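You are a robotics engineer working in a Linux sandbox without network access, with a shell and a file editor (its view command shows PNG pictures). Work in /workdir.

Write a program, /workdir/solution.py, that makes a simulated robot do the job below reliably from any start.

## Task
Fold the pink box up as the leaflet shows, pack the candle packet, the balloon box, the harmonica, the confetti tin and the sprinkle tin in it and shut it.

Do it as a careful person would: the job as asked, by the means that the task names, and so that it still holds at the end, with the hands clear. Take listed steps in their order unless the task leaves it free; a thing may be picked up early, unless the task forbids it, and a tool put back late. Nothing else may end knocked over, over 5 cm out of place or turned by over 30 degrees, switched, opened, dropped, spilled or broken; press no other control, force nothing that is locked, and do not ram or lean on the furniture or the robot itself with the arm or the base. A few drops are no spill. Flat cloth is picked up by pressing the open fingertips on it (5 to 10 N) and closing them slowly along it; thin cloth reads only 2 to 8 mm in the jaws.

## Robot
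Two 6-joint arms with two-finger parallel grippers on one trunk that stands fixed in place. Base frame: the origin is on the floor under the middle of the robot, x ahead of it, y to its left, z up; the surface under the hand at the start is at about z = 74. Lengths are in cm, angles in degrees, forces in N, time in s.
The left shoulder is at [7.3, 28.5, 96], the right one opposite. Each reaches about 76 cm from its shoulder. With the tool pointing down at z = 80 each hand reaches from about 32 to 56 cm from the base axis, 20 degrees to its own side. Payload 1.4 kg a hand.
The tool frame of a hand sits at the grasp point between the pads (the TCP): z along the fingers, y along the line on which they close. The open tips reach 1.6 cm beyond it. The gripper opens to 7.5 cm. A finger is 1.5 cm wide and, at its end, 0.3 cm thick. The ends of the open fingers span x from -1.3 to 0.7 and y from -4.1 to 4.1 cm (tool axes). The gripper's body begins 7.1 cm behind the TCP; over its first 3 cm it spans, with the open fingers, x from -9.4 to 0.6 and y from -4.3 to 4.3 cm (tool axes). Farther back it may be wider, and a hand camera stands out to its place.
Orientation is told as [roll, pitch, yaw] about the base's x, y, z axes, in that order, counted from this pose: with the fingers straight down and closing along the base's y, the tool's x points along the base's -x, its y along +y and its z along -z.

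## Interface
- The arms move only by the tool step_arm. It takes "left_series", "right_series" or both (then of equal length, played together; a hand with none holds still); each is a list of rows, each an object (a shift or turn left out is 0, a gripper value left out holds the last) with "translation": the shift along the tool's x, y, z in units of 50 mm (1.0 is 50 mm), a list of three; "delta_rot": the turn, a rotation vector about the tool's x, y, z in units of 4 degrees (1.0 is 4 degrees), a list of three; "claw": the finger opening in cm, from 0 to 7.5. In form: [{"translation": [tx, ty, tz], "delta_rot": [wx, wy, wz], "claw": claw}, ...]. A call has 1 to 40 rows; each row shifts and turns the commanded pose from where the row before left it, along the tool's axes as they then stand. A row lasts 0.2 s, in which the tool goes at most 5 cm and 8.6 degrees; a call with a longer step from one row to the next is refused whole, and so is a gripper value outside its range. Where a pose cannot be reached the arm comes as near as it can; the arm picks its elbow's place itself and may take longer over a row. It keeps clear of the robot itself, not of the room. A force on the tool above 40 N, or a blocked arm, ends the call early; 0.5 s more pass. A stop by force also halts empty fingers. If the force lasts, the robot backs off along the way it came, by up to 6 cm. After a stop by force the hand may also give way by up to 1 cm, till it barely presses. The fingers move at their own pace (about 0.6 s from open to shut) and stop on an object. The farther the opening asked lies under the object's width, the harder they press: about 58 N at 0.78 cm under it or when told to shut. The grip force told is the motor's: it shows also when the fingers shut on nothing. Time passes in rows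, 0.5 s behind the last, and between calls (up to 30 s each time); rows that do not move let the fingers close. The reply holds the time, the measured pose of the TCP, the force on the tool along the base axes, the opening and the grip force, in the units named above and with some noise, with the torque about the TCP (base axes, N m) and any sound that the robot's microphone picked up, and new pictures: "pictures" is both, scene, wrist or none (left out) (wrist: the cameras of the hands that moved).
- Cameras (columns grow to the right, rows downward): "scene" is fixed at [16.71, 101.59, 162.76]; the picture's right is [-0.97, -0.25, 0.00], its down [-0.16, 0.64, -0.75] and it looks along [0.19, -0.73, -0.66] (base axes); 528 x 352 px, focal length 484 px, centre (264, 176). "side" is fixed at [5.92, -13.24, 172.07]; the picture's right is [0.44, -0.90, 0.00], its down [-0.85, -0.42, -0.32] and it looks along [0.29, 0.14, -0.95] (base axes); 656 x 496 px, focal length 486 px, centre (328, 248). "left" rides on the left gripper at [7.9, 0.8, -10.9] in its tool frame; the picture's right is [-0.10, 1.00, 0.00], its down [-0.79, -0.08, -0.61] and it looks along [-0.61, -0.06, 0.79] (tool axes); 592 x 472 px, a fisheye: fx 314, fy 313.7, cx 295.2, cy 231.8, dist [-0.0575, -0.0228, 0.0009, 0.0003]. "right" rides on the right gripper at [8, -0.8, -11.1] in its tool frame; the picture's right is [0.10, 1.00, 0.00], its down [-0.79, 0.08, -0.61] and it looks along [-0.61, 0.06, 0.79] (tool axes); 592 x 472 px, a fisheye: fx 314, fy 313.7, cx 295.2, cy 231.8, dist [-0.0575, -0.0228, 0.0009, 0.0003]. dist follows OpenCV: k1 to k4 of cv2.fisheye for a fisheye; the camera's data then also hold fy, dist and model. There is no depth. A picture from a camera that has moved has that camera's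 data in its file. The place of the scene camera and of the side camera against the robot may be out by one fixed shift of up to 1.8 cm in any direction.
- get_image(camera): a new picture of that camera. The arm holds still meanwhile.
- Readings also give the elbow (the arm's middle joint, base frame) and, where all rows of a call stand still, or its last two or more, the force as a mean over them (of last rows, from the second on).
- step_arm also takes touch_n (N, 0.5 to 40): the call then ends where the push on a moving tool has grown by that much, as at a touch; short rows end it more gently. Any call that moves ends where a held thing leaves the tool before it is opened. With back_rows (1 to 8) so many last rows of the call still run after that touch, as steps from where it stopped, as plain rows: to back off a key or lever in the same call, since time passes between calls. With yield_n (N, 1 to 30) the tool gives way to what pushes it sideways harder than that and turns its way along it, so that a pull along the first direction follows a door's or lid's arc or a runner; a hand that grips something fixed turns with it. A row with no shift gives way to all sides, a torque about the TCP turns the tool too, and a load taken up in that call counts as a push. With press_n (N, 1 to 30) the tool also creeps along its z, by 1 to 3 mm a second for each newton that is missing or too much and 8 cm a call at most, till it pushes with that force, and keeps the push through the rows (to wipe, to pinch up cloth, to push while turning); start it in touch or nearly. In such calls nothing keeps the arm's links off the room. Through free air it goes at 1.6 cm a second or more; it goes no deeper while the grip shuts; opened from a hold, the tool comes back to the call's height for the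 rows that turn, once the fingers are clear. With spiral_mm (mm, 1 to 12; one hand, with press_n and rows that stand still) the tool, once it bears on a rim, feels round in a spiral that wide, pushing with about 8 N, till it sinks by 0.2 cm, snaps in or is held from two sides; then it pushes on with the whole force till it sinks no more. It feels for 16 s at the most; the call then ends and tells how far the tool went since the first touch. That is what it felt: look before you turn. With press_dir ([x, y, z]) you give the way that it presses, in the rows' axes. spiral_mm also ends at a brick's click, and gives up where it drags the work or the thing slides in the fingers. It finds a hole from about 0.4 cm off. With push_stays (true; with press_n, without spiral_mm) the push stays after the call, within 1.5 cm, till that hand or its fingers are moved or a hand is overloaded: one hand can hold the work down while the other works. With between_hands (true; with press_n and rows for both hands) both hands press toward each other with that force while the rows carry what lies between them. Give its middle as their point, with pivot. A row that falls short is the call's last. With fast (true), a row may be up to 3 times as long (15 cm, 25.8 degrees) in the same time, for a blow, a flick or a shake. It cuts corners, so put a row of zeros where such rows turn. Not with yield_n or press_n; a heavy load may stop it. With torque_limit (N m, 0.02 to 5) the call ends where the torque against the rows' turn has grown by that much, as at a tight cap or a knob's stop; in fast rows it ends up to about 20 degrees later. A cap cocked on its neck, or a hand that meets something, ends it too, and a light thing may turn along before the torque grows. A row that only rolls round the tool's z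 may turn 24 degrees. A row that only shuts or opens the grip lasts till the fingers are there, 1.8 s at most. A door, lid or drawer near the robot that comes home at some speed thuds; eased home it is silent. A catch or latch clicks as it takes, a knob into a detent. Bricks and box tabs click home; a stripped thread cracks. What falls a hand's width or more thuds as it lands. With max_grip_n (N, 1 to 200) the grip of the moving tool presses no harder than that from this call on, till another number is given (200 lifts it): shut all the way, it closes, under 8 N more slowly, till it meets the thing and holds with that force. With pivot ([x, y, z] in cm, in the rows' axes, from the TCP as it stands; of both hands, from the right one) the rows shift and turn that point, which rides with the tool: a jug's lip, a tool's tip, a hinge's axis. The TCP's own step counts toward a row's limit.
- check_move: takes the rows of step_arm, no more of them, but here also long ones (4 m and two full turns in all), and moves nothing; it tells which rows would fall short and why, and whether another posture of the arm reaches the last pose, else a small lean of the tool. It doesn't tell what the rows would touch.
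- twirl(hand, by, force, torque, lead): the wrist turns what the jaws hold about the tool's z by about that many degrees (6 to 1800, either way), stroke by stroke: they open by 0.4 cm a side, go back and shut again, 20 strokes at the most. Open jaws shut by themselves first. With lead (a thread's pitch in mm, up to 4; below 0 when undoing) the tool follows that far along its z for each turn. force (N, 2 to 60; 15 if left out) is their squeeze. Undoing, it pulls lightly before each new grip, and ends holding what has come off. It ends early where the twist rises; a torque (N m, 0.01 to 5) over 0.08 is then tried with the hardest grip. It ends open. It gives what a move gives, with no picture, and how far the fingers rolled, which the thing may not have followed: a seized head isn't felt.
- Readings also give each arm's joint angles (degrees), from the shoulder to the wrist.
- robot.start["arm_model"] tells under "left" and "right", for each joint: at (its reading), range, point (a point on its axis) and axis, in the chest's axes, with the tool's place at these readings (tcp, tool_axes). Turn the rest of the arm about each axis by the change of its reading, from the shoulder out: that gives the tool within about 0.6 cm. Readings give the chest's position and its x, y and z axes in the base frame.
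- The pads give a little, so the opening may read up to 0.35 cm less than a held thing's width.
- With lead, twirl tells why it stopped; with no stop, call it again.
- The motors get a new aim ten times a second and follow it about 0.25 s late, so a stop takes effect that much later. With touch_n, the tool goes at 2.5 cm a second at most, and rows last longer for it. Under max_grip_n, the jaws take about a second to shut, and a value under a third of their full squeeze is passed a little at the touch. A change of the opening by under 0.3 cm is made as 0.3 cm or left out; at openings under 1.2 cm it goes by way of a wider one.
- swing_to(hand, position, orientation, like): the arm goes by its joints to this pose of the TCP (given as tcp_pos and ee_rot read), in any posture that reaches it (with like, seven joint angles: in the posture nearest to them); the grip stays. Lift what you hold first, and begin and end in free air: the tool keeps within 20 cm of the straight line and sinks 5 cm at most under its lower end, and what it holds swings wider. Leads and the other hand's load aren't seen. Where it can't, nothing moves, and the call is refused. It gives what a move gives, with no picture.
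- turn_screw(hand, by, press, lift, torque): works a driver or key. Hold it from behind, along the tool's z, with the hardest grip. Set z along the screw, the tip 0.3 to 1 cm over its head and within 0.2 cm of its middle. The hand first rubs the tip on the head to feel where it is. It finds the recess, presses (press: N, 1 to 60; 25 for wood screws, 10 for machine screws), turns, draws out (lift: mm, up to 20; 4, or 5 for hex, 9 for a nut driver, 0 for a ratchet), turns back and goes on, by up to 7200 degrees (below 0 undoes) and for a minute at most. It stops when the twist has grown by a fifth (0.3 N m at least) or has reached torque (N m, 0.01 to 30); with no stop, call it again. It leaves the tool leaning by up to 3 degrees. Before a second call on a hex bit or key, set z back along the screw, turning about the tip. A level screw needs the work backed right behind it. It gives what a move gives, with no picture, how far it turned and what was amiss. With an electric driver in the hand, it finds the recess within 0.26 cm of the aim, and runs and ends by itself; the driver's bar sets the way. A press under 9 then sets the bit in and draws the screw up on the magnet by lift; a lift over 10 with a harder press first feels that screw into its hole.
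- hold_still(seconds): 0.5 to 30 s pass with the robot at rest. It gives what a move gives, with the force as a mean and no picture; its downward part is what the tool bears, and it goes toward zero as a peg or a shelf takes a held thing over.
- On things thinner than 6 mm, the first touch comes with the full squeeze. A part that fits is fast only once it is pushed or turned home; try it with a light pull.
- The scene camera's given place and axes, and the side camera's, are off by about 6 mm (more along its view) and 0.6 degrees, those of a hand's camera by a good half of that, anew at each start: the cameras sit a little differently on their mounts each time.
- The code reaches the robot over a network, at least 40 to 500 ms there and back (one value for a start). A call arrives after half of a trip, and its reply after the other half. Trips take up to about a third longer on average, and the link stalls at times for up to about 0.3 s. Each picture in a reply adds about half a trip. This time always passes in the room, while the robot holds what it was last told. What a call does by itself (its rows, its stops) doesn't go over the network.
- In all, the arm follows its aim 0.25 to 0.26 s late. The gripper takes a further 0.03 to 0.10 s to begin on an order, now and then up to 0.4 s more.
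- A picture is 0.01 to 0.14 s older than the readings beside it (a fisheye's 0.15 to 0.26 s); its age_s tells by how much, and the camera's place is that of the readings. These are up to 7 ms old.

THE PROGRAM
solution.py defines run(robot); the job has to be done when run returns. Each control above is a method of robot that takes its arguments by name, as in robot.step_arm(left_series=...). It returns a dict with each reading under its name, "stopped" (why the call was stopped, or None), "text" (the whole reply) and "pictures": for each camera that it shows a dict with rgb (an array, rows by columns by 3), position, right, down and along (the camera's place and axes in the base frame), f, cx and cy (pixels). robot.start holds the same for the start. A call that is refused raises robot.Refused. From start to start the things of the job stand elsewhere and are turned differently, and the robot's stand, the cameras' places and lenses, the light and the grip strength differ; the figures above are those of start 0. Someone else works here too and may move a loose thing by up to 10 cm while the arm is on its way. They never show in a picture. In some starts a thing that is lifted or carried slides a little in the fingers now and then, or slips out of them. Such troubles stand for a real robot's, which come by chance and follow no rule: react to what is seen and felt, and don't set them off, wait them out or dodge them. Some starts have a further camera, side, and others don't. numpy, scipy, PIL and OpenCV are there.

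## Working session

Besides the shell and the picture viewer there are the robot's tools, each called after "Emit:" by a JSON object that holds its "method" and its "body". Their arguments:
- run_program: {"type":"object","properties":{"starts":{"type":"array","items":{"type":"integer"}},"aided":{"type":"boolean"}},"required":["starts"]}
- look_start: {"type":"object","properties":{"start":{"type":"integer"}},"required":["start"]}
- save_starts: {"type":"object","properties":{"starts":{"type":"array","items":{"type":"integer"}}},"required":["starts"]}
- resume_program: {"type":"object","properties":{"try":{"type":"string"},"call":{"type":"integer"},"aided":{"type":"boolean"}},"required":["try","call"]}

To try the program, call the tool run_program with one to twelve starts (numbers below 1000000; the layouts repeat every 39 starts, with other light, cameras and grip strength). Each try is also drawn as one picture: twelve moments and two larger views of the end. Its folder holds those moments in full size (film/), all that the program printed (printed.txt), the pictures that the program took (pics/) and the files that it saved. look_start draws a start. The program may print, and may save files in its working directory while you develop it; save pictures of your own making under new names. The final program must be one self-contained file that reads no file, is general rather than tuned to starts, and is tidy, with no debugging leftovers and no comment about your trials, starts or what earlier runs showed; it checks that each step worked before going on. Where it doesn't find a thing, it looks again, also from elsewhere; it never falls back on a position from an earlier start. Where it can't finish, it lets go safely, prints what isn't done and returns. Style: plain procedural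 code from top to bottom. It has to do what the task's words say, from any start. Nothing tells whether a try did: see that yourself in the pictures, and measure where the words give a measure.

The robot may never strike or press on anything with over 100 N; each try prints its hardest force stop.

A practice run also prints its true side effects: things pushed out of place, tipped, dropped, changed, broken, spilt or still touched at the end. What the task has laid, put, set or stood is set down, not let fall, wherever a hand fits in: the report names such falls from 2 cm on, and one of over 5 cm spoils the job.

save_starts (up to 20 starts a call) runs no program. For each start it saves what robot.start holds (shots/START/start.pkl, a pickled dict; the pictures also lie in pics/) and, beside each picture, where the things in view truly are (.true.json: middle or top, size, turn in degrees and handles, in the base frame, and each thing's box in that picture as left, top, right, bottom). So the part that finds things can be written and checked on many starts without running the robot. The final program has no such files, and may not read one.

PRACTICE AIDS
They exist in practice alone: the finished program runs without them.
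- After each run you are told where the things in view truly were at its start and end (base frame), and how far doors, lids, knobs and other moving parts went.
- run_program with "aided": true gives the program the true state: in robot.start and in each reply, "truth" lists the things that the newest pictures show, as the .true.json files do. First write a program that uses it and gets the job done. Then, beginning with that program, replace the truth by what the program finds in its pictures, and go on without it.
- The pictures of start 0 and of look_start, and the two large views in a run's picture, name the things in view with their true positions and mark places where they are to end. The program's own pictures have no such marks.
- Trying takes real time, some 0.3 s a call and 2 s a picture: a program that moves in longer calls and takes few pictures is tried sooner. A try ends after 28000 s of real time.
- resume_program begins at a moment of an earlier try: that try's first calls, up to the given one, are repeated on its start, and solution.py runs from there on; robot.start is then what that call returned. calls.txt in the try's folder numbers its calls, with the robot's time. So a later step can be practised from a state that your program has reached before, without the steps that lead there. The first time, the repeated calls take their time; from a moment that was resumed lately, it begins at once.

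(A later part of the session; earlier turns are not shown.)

Emit:
{"method": "resume_program", "body": {"try": "100_start32", "call": 275, "aided": true}}

```text
start 32: the program ran to its end; ended at 1082 s after 154 calls; force stops 0; side effects: none; picture: runs/104_start32/film.png
truly, at the start (base frame, cm): pink box middle [44.0, 9.8, 74.1], turned 15.0 degrees; candle packet middle [54.3, -30.5, 74.8], turned 23.0 degrees; pink box inside top [44.0, 9.9, 74.3], turned 15.0 degrees; balloon box middle [54.0, -11.6, 74.9], turned -99.0 degrees; harmonica middle [36.4, -12.3, 74.8], turned 165.0 degrees; confetti tin middle [40.0, -21.0, 74.8], turned 108.0 degrees; sprinkle tin middle [51.5, -20.6, 74.9], turned 158.0 degrees; pink box left side middle [32.8, 6.7, 74.1], turned to 0.0 degrees (shut 90.0, open 0.0); pink box left back ear middle [30.6, 14.9, 74.1], turned to 0.0 degrees (shut 90.0, open 0.0); pink box left front ear middle [35.1, -1.7, 74.1], turned to 0.0 degrees (shut 90.0, open 0.0); pink box back wall middle [41.7, 18.1, 74.1], turned to -0.0 degrees (shut 90.0, open 0.0); pink box left lid wing middle [29.3, 23.3, 74.1], turned to 0.0 degrees (shut 90.0, open 0.0); pink box front wall middle [46.3, 1.4, 74.1], turned to -0.0 degrees (shut 90.0, open 0.0); pink box lid middle [39.6, 25.9, 74.1], turned to -0.0 degrees (shut 90.0, open 0.0); pink box wall top middle [46.9, -0.8, 74.1], turned to -0.0 degrees (shut 90.0, open 0.0); pink box inner wall middle [47.5, -2.9, 74.1], turned to 0.0 degrees (shut 90.0, open 0.0)
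truly, at the end (base frame, cm): pink box middle [39.3, 12.6, 74.1], turned 0.0 degrees; candle packet middle [54.3, -30.5, 74.8], turned 23.0 degrees; pink box inside top [39.3, 12.8, 74.3], turned 0.0 degrees; balloon box middle [54.0, -11.6, 74.9], turned -99.0 degrees; harmonica middle [36.4, -12.3, 74.8], turned 165.0 degrees; confetti tin middle [40.0, -21.0, 74.8], turned 108.0 degrees; sprinkle tin middle [51.5, -20.6, 74.9], turned 158.0 degrees; pink box wall top middle [39.3, 6.2, 78.0], turned to 90.8 degrees (shut 90.0, open 0.0); pink box inner wall middle [39.3, 6.6, 76.1], turned to 88.1 degrees (shut 90.0, open 0.0); pink box front wall middle [39.3, 5.9, 76.1], turned to 89.2 degrees (shut 90.0, open 0.0); pink box lid flap middle [39.3, 28.9, 86.9], turned to 99.0 degrees (shut 90.0, open 0.0); pink box left front ear middle [32.1, 6.2, 76.1], turned to 89.5 degrees (shut 90.0, open 0.0); pink box left side middle [29.6, 12.6, 76.1], turned to 89.0 degrees (shut 90.0, open 0.0); pink box right side middle [49.0, 12.6, 76.1], turned to 89.0 degrees (shut 90.0, open 0.0); pink box lid middle [39.3, 26.2, 81.4], turned to 7.2 degrees (shut 90.0, open 0.0); pink box back wall middle [39.3, 20.7, 75.5], turned to 41.9 degrees (shut 90.0, open 0.0)
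truly, parts that move: pink box left side turns from 90 (shut) to 0 (open) degrees: 0 at the start, 0 to 89.3 on the way, 89 at the end; pink box left back ear turns from 90 (shut) to 0 (open) degrees: 0 at the start, 0 to 172 on the way, 92.1 at the end; pink box left front ear turns from 90 (shut) to 0 (open) degrees: 0 at the start, 0 to 89.5 on the way, 89.5 at the end; pink box back wall turns from 90 (shut) to 0 (open) degrees: -0 at the start, -0.4 to 90.7 on the way, 41.9 at the end; pink box left lid wing turns from 90 (shut) to 0 (open) degrees: 0 at the start, 0 to 91.6 on the way, 89.1 at the end; pink box front wall turns from 90 (shut) to 0 (open) degrees: -0 at the start, -0 to 89.2 on the way, 89.2 at the end; pink box lid turns from 90 (shut) to 0 (open) degrees: -0 at the start, -0.2 to 22.3 on the way, 7.2 at the end; pink box wall top turns from 90 (shut) to 0 (open) degrees: -0 at the start, -0 to 90.9 on the way, 90.8 at the end
end 429 {'sL': 89, 'feL': 90, 'beL': 92, 'fr': 89, 'top': 91, 'in': 88, 'back': 42, 'lid': 0, 'wL': 91, 'sR': 89, 'feR': 90, 'beR': 92, 'wR': 92, 'flap': 99}
```

```bash
cd /workdir && wc -l src/* dev/*.py tools/*
```

```text
   482 src/1_arm.py
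    87 src/2_model.py
   172 src/3_see.py
   535 src/4_fold.py
    83 src/6_main.py
   133 src/9_dev.py
   120 dev/box.py
   250 dev/core.py
    31 dev/fine.py
   374 dev/fold.py
    36 dev/kin.py
    19 dev/rec.py
    14 dev/s1.py
    20 dev/vis0.py
    28 tools/avg.py
    28 tools/blocked.py
     9 tools/build.py
    18 tools/calls.py
    31 tools/coll.py
    27 tools/coll2.py
    16 tools/coll3.py
    23 tools/common.py
    38 tools/dry.py
    46 tools/dry2.py
     9 tools/forces.py
    21 tools/geo.py
    30 tools/kin_check.py
    11 tools/lag.py
     7 tools/lg.py
    11 tools/maps.py
    13 tools/mont.py
    18 tools/reach_front.py
     4 tools/sol.py
    18 tools/stiff.py
    14 tools/summ.py
     9 tools/t1.py
    12 tools/t2.py
    57 tools/t3.py
    11 tools/t4.py
    12 tools/t5.py
    20 tools/t6.py
    37 tools/t7.py
    13 tools/tips.py
     3 tools/tr.sh
  2950 total
```

```bash
cd /workdir && cat src/1_arm.py src/2_model.py
```

```text
"""Folds the pink mailer box from its flat blank, packs five party things into it and shuts it.

Lengths are in cm, angles in degrees, forces in N; poses are 4 x 4 matrices.
The box's frame lies under the middle of its floor, with x along the front wall and y toward the lid.
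"""
from itertools import cycle

import cv2
import numpy as np
from scipy.ndimage import map_coordinates
from scipy.optimize import least_squares
from scipy.spatial.transform import Rotation

HANDS = ('left', 'right')
SIGN = {'left': -1, 'right': 1}
TABLE = 74.0

robot = None
arm = {hand: {} for hand in HANDS}      # calibration, aim and queued rows of each arm
world = {'angles': {}, 'shots': []}     # the latest reply and all that has been seen


class Trouble(Exception):
    """A move or a look went wrong; the step may be tried again."""


class Unfinished(Exception):
    """A step could not be done."""


# ---------------------------------------------------------------- geometry

def sin(a):
    return np.sin(np.radians(a))


def cos(a):
    return np.cos(np.radians(a))


def atan(y, x):
    return np.degrees(np.arctan2(y, x))


def rx(a):
    return np.array([[1, 0, 0], [0, cos(a), -sin(a)], [0, sin(a), cos(a)]])


def ry(a):
    return np.array([[cos(a), 0, sin(a)], [0, 1, 0], [-sin(a), 0, cos(a)]])


def rz(a):
    return np.array([[cos(a), -sin(a), 0], [sin(a), cos(a), 0], [0, 0, 1]])


def turn(vector):
    return Rotation.from_rotvec(np.radians(vector)).as_matrix()


def rotvec(R):
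    return np.degrees(Rotation.from_matrix(R).as_rotvec())


def frame(R=np.eye(3), p=(0, 0, 0)):
    T = np.eye(4)
    T[:3, :3], T[:3, 3] = R, p
    return T


def inv(T):
    return frame(T[:3, :3].T, -T[:3, :3].T @ T[:3, 3])


def put(T, points):
    return np.asarray(points, float) @ T[:3, :3].T + T[:3, 3]


def shift(T, by):
    return frame(T[:3, :3], T[:3, 3] + by)


def at(R, place, point=(0, 0, 1.6)):
    """The pose with axes R that has its own point (the fingertips) at a place."""
    return frame(R, np.asarray(place, float) - R @ np.asarray(point, float))


def gap(A, B):
    return np.linalg.norm(A[:3, 3] - B[:3, 3]), np.linalg.norm(rotvec(A[:3, :3].T @ B[:3, :3]))


def blend(A, B, s, about=(0, 0, 1.6)):
    R = A[:3, :3] @ turn(s * rotvec(A[:3, :3].T @ B[:3, :3]))
    return at(R, (1 - s) * put(A, about) + s * put(B, about), about)


def yaw_of(T):
    return atan(T[1, 0], T[0, 0])


# ---------------------------------------------------------------- the arms

DOWN = np.diag([-1., 1., -1.])
FLANGE = np.array([[0, 0, 1.], [0, 1, 0], [-1, 0, 0]])
LIMITS = np.array([[-148, 173], [-88, 118], [2, 175], [-88, 88], [2, 178], [-118, 118.]])
STIFFNESS = np.radians([80, 80, 80, 10, 10, 10.])       # N m per degree
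PLAY = np.array([.25, .75, .45, .38, .4, .4])           # how far friction lets a joint trail
BACKLASH = np.array([-.15, -.05, 0, 0, -.05, -.05])
MOST_SAG = 12.5

# Forearm, wrist and hand as balls (x, y, z, radius); the last two are the fingers.
BALLS = [np.array([(x, 0, 5 + x / 24, 4.) for x in np.linspace(2, 24.5, 7)]),
         np.array([(7.4, 0, 5, 4.3), (3.5, 0, 3, 3.8), (7.4, 0, 0, 4.2)]),
         np.array([(-4.4, 0, -13, 3.5), (-4.4, 0, -10, 3.5),
                   *[(x, y, -8.5, 2.2) for x in (-7.5, -4.4, -1.3) for y in (-3, 3)],
                   (8, 0, -11.5, 2.5), (4, 0, -12, 1.5), (-2, 0, -4.5, 2.5), (-.7, 0, -1.5, 1.3)])]
RADII = np.concatenate([b[:, 3] for b in BALLS])


def other(hand):
    return HANDS[hand == 'left']


def shoulder(hand):
    return np.array([6., -30. * SIGN[hand], 96.])


def bearing(hand, place):
    return atan(place[1] - shoulder(hand)[1], place[0] - shoulder(hand)[0])


def links(hand, q):
    """Frames of forearm, wrist and tool, and a point on and the axis of each joint."""
    g = SIGN[hand]
    A = rz(g * q[0])
    B = A @ ry(q[1])
    C = B @ ry(q[2] - 90)
    D = C @ ry(q[3])
    E = D @ rz(-g * (q[4] - 90))
    F = E @ rx(g * q[5])
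    p2 = shoulder(hand) + A @ [2, 0, 0]
    p3 = p2 + B @ [0, 0, 26.4]
    p4 = p3 + C @ [24.5, 0, 6.]
    p5 = p4 + D @ [7.4, 0, 0]
    frames = [frame(C, p3), frame(D, p4), frame(F @ FLANGE, p5 + F @ [16.63, 0, -4.4])]
    axes = np.array([[0, 0, g], A[:, 1], A[:, 1], A[:, 1], -g * D[:, 2], g * E[:, 0]])
    return frames, np.array([shoulder(hand), p2, p3, p4, p5, p5]), axes


def pose_of(hand, q):
    return links(hand, q)[0][2]


def joints_of(hand, T):
    """Joint angles for a tool pose, or None where it is too far."""
    g = SIGN[hand]
    F = T[:3, :3] @ FLANGE.T
    wrist = T[:3, 3] - F @ [16.63, 0, -4.4] - shoulder(hand)
    swing = atan(wrist[1], wrist[0])
    G = rz(-swing) @ F
    side = np.degrees(np.arcsin(np.clip(G[1, 0], -1, 1)))
    pitch = (atan(-G[2, 0], G[0, 0]) + 100) % 360 - 100
    X = (ry(pitch) @ rz(side)).T @ G
    u = np.hypot(wrist[0], wrist[1]) - 2 - 7.4 * cos(pitch)
    v = wrist[2] + 7.4 * sin(pitch)
    upper, fore = 26.4, np.hypot(24.5, 6)
    c = (u * u + v * v - upper ** 2 - fore ** 2) / (2 * upper * fore)
    if abs(c) > 1:
        return None
    elbow = np.degrees(np.arccos(c))
    q2 = atan(u, v) - atan(fore * sin(elbow), upper + fore * c)
    q3 = elbow + atan(6, 24.5)
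    return np.array([g * swing, q2, q3, pitch - q2 - q3 + 90, 90 - g * side, g * atan(X[2, 1], X[1, 1])])


def margin(q):
    return -99 if q is None else float(np.min(np.minimum(q - LIMITS[:, 0], LIMITS[:, 1] - q)))


def balls(hand, q):
    return np.concatenate([put(T, b[:, :3]) for T, b in zip(links(hand, q)[0], BALLS)])


def clearance(hand, q):
    """Room between an arm and the other one."""
    A, B = balls(hand, q), balls(other(hand), joints_of(other(hand), arm[other(hand)]['aim']))
    return float((np.linalg.norm(A[:, None] - B[None], axis=2) - RADII[:, None] - RADII).min())


def trunk_room(hand, q):
    return (balls(hand, q)[7:, 0] - RADII[7:]).min() - 17


def ease(hand, T):
    """How comfortably a hand takes a pose: below 0 it cannot, from 15 on it is at ease."""
    q = joints_of(hand, T)
    if q is None:
        return -99
    table_room = (balls(hand, q)[:-2, 2] - RADII[:-2]).min() - TABLE - .3
    return min(15, margin(q), q[2] - 25, 3 * clearance(hand, q), 6 * trunk_room(hand, q), 10 * table_room)


def choose(hand, poses, leans=(0, 15, 30, 38, -15, -30)):
    """The flip and lean of the hand at which all of poses(flip, lean) are easiest."""
    ways = [(flip, lean) for flip in (1, -1) for lean in leans]
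    return max(ways, key=lambda way: min(ease(hand, T) for T in poses(*way)) - abs(way[1]) / 10)


def tool(heading, lean=0, tilt=0, spin=0):
    return rz(heading) @ ry(-lean) @ rx(tilt) @ rz(spin) @ DOWN


def read_joints(hand):
    now = world['now']
    roll, pitch, yaw = now[hand + '_ee_rot']
    q = joints_of(hand, frame(rz(yaw) @ ry(pitch) @ rx(roll) @ DOWN, now[hand + '_tcp_pos']))
    coarse = np.delete(np.array(now[hand + '_joint angles'], float), 2)
    return q if q is not None and np.abs(q - coarse).max() < .5 else coarse


def true_joints(hand):
    return read_joints(hand) + arm[hand]['offset'] + BACKLASH * arm[hand]['way']


def where(hand):
    return pose_of(hand, true_joints(hand))


def opening(hand):
    return world['now'][hand + '_grip_width']


def friction(q):
    return np.array([.25, .42 + .45 * max(0, sin(q[1])), .45, .38, .4, .4])


def sag(hand, q, force, point):
    """The joints' deflection while a point of the tool exerts a force."""
    frames, points, axes = links(hand, q)
    return (axes * np.cross(put(frames[2], point) - points, force)).sum(1) / 100 / STIFFNESS


# ---------------------------------------------------------------- moving

def row_between(A, B):
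    D = inv(A) @ B
    return {'translation': (D[:3, 3] / 5).tolist(), 'delta_rot': (rotvec(D[:3, :3]) / 4).tolist()}


def rows_between(A, B, least=1):
    distance, angle = gap(A, B)
    count = max(least, int(max(distance / 4.9, angle / 8.4)) + 1)
    way = [blend(A, B, s, (0, 0, 0)) for s in np.linspace(0, 1, count + 1)]
    return [row_between(a, b) for a, b in zip(way, way[1:])]


def row_pose(row):
    return frame(turn(4 * np.array(row['delta_rot'])), 5 * np.array(row['translation']))


def still():
    return {'translation': [0., 0., 0.], 'delta_rot': [0., 0., 0.]}


def rest_here(hand):
    """Takes the place where the arm stands as its command."""
    arm[hand].update(command=pose_of(hand, read_joints(hand)), aim=where(hand), sag=np.zeros(6), lead=np.zeros(6), rows=[])


def sync(hand):
    """Gives the arm a command that is known exactly."""
    q = read_joints(hand)
    T = pose_of(hand, q)
    rest_here(hand)
    try:
        world['now'] = robot.swing_to(hand=hand, position=T[:3, 3].tolist(), like=np.insert(q, 2, 0).tolist(),
                                      orientation=Rotation.from_matrix(T[:3, :3] @ DOWN).as_euler('xyz', degrees=True).tolist())
    except robot.Refused:
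        pass


def go(hand, T=None, push=(0, 0, 0), point=(0, 0, 1.6), claw=None, step=3., rows=1, joint=False, more=0):
    """Queues rows that take a hand to T, where a point of it exerts the force push (None: the same as before).

    The joints are soft, so the command leads each one by its friction and by its sag under that force.
    In steps under 2 cm the fingers move along with the rows, else they start at once.
    """
    a = arm[hand]
    A = a['aim']
    T = A if T is None else T
    qa, qb = joints_of(hand, A), joints_of(hand, T)
    if margin(qb) < 0 or qa is None:
        raise Trouble(f'the {hand} hand cannot reach its aim')
    sag0, claw0, last = a['sag'], a['claw'], qa + a['sag']
    sag1 = more + (sag0 if push is None else sag(hand, qb, np.asarray(push, float), point))
    sag1 = sag1 / max(1, np.abs(sag1).max() / MOST_SAG)
    while trunk_room(hand, qb + sag1) < .1 < trunk_room(hand, qb):
        sag1 = .93 * sag1

    def between(s):
        return pose_of(hand, qa + (qb - qa) * s) if joint else blend(A, T, s)

    fine = [between(s) for s in np.linspace(0, 1, 9)]
    longest = max(max(d / step, t / 5.5) for d, t in map(gap, fine, fine[1:]))
    count = max(rows, int(np.ceil(8 * longest)), int(np.ceil(np.abs(sag1 - sag0).max() / 2.5)))
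    shares = [i / count for i in range(1, count + 1)]
    if step >= 2 and count >= 3:
        shares[-1:] = [1 - .4 / count, 1 - .1 / count, 1]
    for s in shares:
        q = joints_of(hand, between(s))
        if margin(q) < 0:
            raise Trouble(f'the {hand} hand cannot pass on its way')
        q = q + sag0 + (sag1 - sag0) * s
        a['lead'] = np.clip(a['lead'] + 6 * (q - last), -PLAY, PLAY)
        command = pose_of(hand, q - a['offset'] + a['lead'] / PLAY * (friction(q) - BACKLASH))
        a['rows'] += rows_between(a['command'], command)
        a['command'], last = command, q
        if claw is not None:
            a['rows'][-1]['claw'] = a['claw'] = float(np.clip(claw if step >= 2 else claw0 + (claw - claw0) * s, 0, 7.5))
    a.update(aim=T, sag=sag1, way=a['lead'] / PLAY)


def wait(hand, rows=1):
    arm[hand]['rows'] += [still() for _ in range(rows)]


def rejoin(hand, done, left):
    """Rows that lead back into a series which ended early."""
    command = arm[hand]['command']
    for row in left[::-1]:
        command = command @ inv(row_pose(row))
    rows = rows_between(pose_of(hand, read_joints(hand)), command, 4)
    claws = [row['claw'] for row in done if 'claw' in row]
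    if claws:
        rows[-1]['claw'] = claws[-1]
    return rows + left


def send(rest=1, **options):
    """Plays the queued rows of both hands."""
    queue = {hand: arm[hand]['rows'] for hand in HANDS if arm[hand]['rows']}
    for hand in queue:
        arm[hand]['rows'] = []
    for _ in range(12):
        if not queue:
            return
        count = max(map(len, queue.values())) + rest
        queue = {hand: rows + [still()] * (count - len(rows)) for hand, rows in queue.items()}
        try:
            world['now'] = robot.step_arm(**{hand + '_series': rows[:40] for hand, rows in queue.items()}, **options)
        except robot.Refused as why:
            raise Trouble(f'a move was refused: {why}')
        world['heard'] += str(world['now'].get('heard') or '')
        why = world['now']['stopped'] or next((str(v) for k, v in world['now'].items() if 'out of reach' in k), None)
        if not why:
            queue, rest = {hand: rows[40:] for hand, rows in queue.items() if count > 40}, 0
        elif 'left the tool' in why and not world.get('carrying'):
            done = int(why.split()[3])
            for hand in HANDS:
                if hand in queue or np.abs(arm[hand]['sag']).max() > .3:
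                    queue[hand] = rejoin(hand, queue.get(hand, [])[:done], queue.get(hand, [])[done:])
                else:
                    rest_here(hand)
        else:
            raise Trouble(why)
    raise Trouble('a move kept ending early')


def settle(hand):
    """Corrects each joint by its reading till the free fingertips are where they were sent."""
    send()
    a = arm[hand]
    for _ in range(3):
        if np.linalg.norm(put(where(hand), [0, 0, 1.6]) - put(a['aim'], [0, 0, 1.6])) < .15:
            return
        q, error, command = read_joints(hand), lack(hand), joints_of(hand, a['command'])
        if command is None:
            return
        large = np.abs(error) > [.08, .12, .12, .25, .25, .3]
        way = np.where(large, np.sign(error), a['way'])
        better = np.where((command - q) * error > 0, command + error, q + error + way * friction(q))
        T = pose_of(hand, np.where(large, better, command))
        a.update(rows=rows_between(a['command'], T), command=T, way=way, lead=way * PLAY)
        send()


def lack(hand):
    return joints_of(hand, arm[hand]['aim']) - true_joints(hand)


def above(hand, T, rise):
    """T raised, leaning outward as far as the reach needs."""
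    heading, place = bearing(hand, T[:3, 3]), put(T, [0, 0, 1.6]) + [0, 0, rise]
    for lean in range(0, 60, 3):
        U = at(rz(heading) @ ry(-lean) @ rz(-heading) @ T[:3, :3], place)
        q = joints_of(hand, U)
        if margin(q) > 3 and q[2] > 35:
            return U
    return shift(T, [0, 0, rise])


def lift_off(hand, rise=8):
    """Unloads a hand and raises it."""
    go(hand, step=1, rows=2)
    go(hand, above(hand, arm[hand]['aim'], rise))


def route(hand, T, claw=None):
    """Goes to T by the joints, bending the way round the other arm if need be."""
    qa, qb = joints_of(hand, arm[hand]['aim']), joints_of(hand, T)
    if qa is None or margin(qb) < 0:
        raise Trouble(f'the {hand} hand cannot reach its aim')
    ways = []
    for aside_by in (0, 5, 10, 15):
        for outward in (0, 7, 14):
            bulge = np.array([-aside_by, outward, -1.3 * outward, .3 * outward, 0, 0])
            way = [qa + (qb - qa) * s + bulge * min(1, 3 * s, 3 - 3 * s) for s in np.linspace(0, 1, 10)]
            room = min(min(2.5, clearance(hand, q), trunk_room(hand, q), margin(q), q[2] - 20) for q in way[1:-1])
            ways.append((room - (aside_by + outward) / 100, way[3::3] if bulge.any() else way[-1:]))
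    for q in max(ways, key=lambda way: way[0])[1]:
        go(hand, pose_of(hand, q), claw=claw, joint=True)


def hover(hand, T, claw=None, height=6.):
    """Brings a hand over the pose T, passing high enough over the box."""
    A = arm[hand]['aim']
    card = card_points()
    for level in np.arange(max(TABLE + 9, T[2, 3] + height), TABLE + 26, 3.):
        start, end = above(hand, A, level - A[2, 3]) if level > A[2, 3] + .5 else A, above(hand, T, level - T[2, 3])
        qa, qb = joints_of(hand, start), joints_of(hand, end)
        if qa is None or qb is None or min(room_over(card, hand, qa + (qb - qa) * s) for s in np.linspace(.1, .9, 9)) > .5:
            break
    if start is not A:
        go(hand, start)
    route(hand, end, claw)
    if level > T[2, 3] + height + 3:
        go(hand, above(hand, T, height))
    send()


def room_over(points, hand, q):
    """Room between a hand, its open fingers included, and some points."""
    tips = put(pose_of(hand, q), [(0, y, z) for y in (-4, 0, 4) for z in (.6, -2)])
    centres, radii = np.r_[balls(hand, q)[7:], tips], np.r_[RADII[7:], np.ones(6)]
    return float((np.linalg.norm(centres[:, None] - points[None], axis=2) - radii[:, None]).min())


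def aside(hand):
    """Takes a hand out of the other one's way."""
    place = np.array([32, -38 * SIGN[hand], TABLE + 18])
    hover(hand, frame(tool(bearing(hand, place)), place), height=0)


def recover():
    """Lets go and raises both hands after a move that went wrong."""
    world['carrying'] = False
    for hand in HANDS:
        rest_here(hand)
    for hand in HANDS:
        try:
            if arm[hand]['aim'][2, 3] < TABLE + 12:
                go(hand, claw=min(7.5, opening(hand) + 1.5))
                wait(hand, 2)
                go(hand, above(hand, arm[hand]['aim'], 8), step=1.5)
                send(max_grip_n=200)
        except Trouble:
            rest_here(hand)
        sync(hand)


def insist(what, done, action, tries=4):
    """Repeats an action till a look shows that it has worked."""
    for attempt in range(tries + 1):
        try:
            if done():
                return
            if attempt < tries:
                action()
        except Trouble as why:
            print(f'{what}: {why}')
            recover()
    raise Unfinished(what)


# ---------------------------------------------------------------- the box

THICK = .26
WALL = 3.92


def mirrored(half):
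    return half + [(-x, y) for x, y in half[::-1]]


# Each panel of the flat blank: the panel it hangs on, a point and the direction of its crease, its outline.
PANELS = {
    'base': (None, (0, 0), (1, 0), mirrored([(9.65, -6.65), (9.65, 6.65)])),
    'front': ('base', (0, -6.65), (-1, 0), mirrored([(9.75, -6.65), (9.75, -10.57)])),
    'top': ('front', (0, -10.57), (-1, 0), mirrored([(9.35, -10.57), (9.35, -11.24)])),
    'inner': ('top', (0, -11.24), (-1, 0),
              mirrored([(9.3, -11.24), (9.1, -14.95), (7.1, -14.95), (6.9, -15.28), (3.8, -15.28), (3.6, -14.95)])),
    'back': ('base', (0, 6.65), (1, 0), mirrored([(9.55, 6.65), (9.55, 10.57)])),
    'lid': ('back', (0, 10.57), (1, 0), mirrored([(9.1, 10.57), (9.1, 22.89)])),
    'flap': ('lid', (0, 22.89), (1, 0), mirrored([(8.45, 22.89), (7.35, 25.9)]))}
for sx, end in ((-1, 'L'), (1, 'R')):
    for name, parent, point, axis, outline in (
            ('side', 'base', (sx * 9.65, 0), (0, -sx), [(9.65, -6.33), (13.55, -6.33), (13.55, 6.33), (9.65, 6.33)]),
            ('front ear', 'side' + end, (sx * 11.6, -6.33), (-1, 0),
             [(9.95, -6.33), (9.95, -11.25), (12.4, -11.25), (13.35, -9.4), (13.35, -6.33)]),
            ('back ear', 'side' + end, (sx * 11.6, 6.33), (1, 0), [(9.9, 6.33), (13.3, 6.33), (13.3, 8.9), (12.3, 10.85), (9.9, 10.85)]),
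            ('wing', 'lid', (sx * 9.22, 17.5), (0, -sx), [(9.1, 11.1), (10.2, 11.7), (11.3, 13.), (12.1, 14.7), (12.1, 21.05), (9.1, 22.2)])):
        PANELS[name + end] = (parent, point, axis, [(sx * x, y) for x, y in outline])


def angle(name):
    """How far a crease is folded; the hood is the wall top and the inner wall taken as one panel."""
    if name == 'hood':
        _, y, z = polar(.67, angle('top')) + polar(3.71, angle('top') + angle('inner'))
        return atan(z, y)
    return world['angles'].get(name, 0.)


def folded(angles):
    """For each panel the pose that takes it from the flat blank to its place, in the box's frame."""
    poses = {'base': np.eye(4)}
    for name, (parent, point, axis, _) in list(PANELS.items())[1:]:
        pivot = (*point, THICK / 2)
        poses[name] = poses[parent] @ at(turn(np.array([*axis, 0]) * angles.get(name, 0.)), pivot, pivot)
    return poses


def crease(name, along=0.):
    """Frame of a crease: x along it, y out along the unfolded panel, z toward the inside."""
    parent, point, axis, _ = PANELS['top' if name == 'hood' else name]
    axes = np.c_[[*axis, 0.], [-axis[1], axis[0], 0], [0, 0, 1]]
    return world['box'] @ folded(world['angles'])[parent] @ frame(axes, [*point, THICK / 2]) @ frame(p=[along, 0, 0])


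def polar(radius, degrees, off=0.):
    """A point of a crease's cross-section; off is its distance from the outer face of a panel at that angle."""
    return np.array([0, radius * cos(degrees) + off * sin(degrees), radius * sin(degrees) - off * cos(degrees)])


def outline_points(outline, spacing):
    """Points round an outline, anticlockwise, and its direction at each."""
    corners = np.array(outline)
    if cv2.contourArea(corners.astype(np.float32), oriented=True) < 0:
        corners = corners[::-1]
    points, directions = [], []
    for a, b in zip(corners, np.roll(corners, -1, 0)):
        length = np.linalg.norm(b - a)
        count = max(1, int(length / spacing))
        points += [a + (b - a) * (i + .5) / count for i in range(count)]
        directions += [(b - a) / length] * count
    return np.array(points), np.array(directions)


def at_height(points, z):
    return np.c_[points, np.full(len(points), z)]


def card_points(box=None):
    """Points all over the box as it now stands."""
    points = []
    for name, T in folded(world['angles']).items():
        rim = outline_points(PANELS[name][3], 1.2)[0]
        shares = (1, .66, .33) if name == 'lid' else (1,)
        points += [put(T, at_height(rim.mean(0) + s * (rim - rim.mean(0)), THICK)) for s in shares]
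    return put(world['box'] if box is None else box, np.concatenate(points))
```

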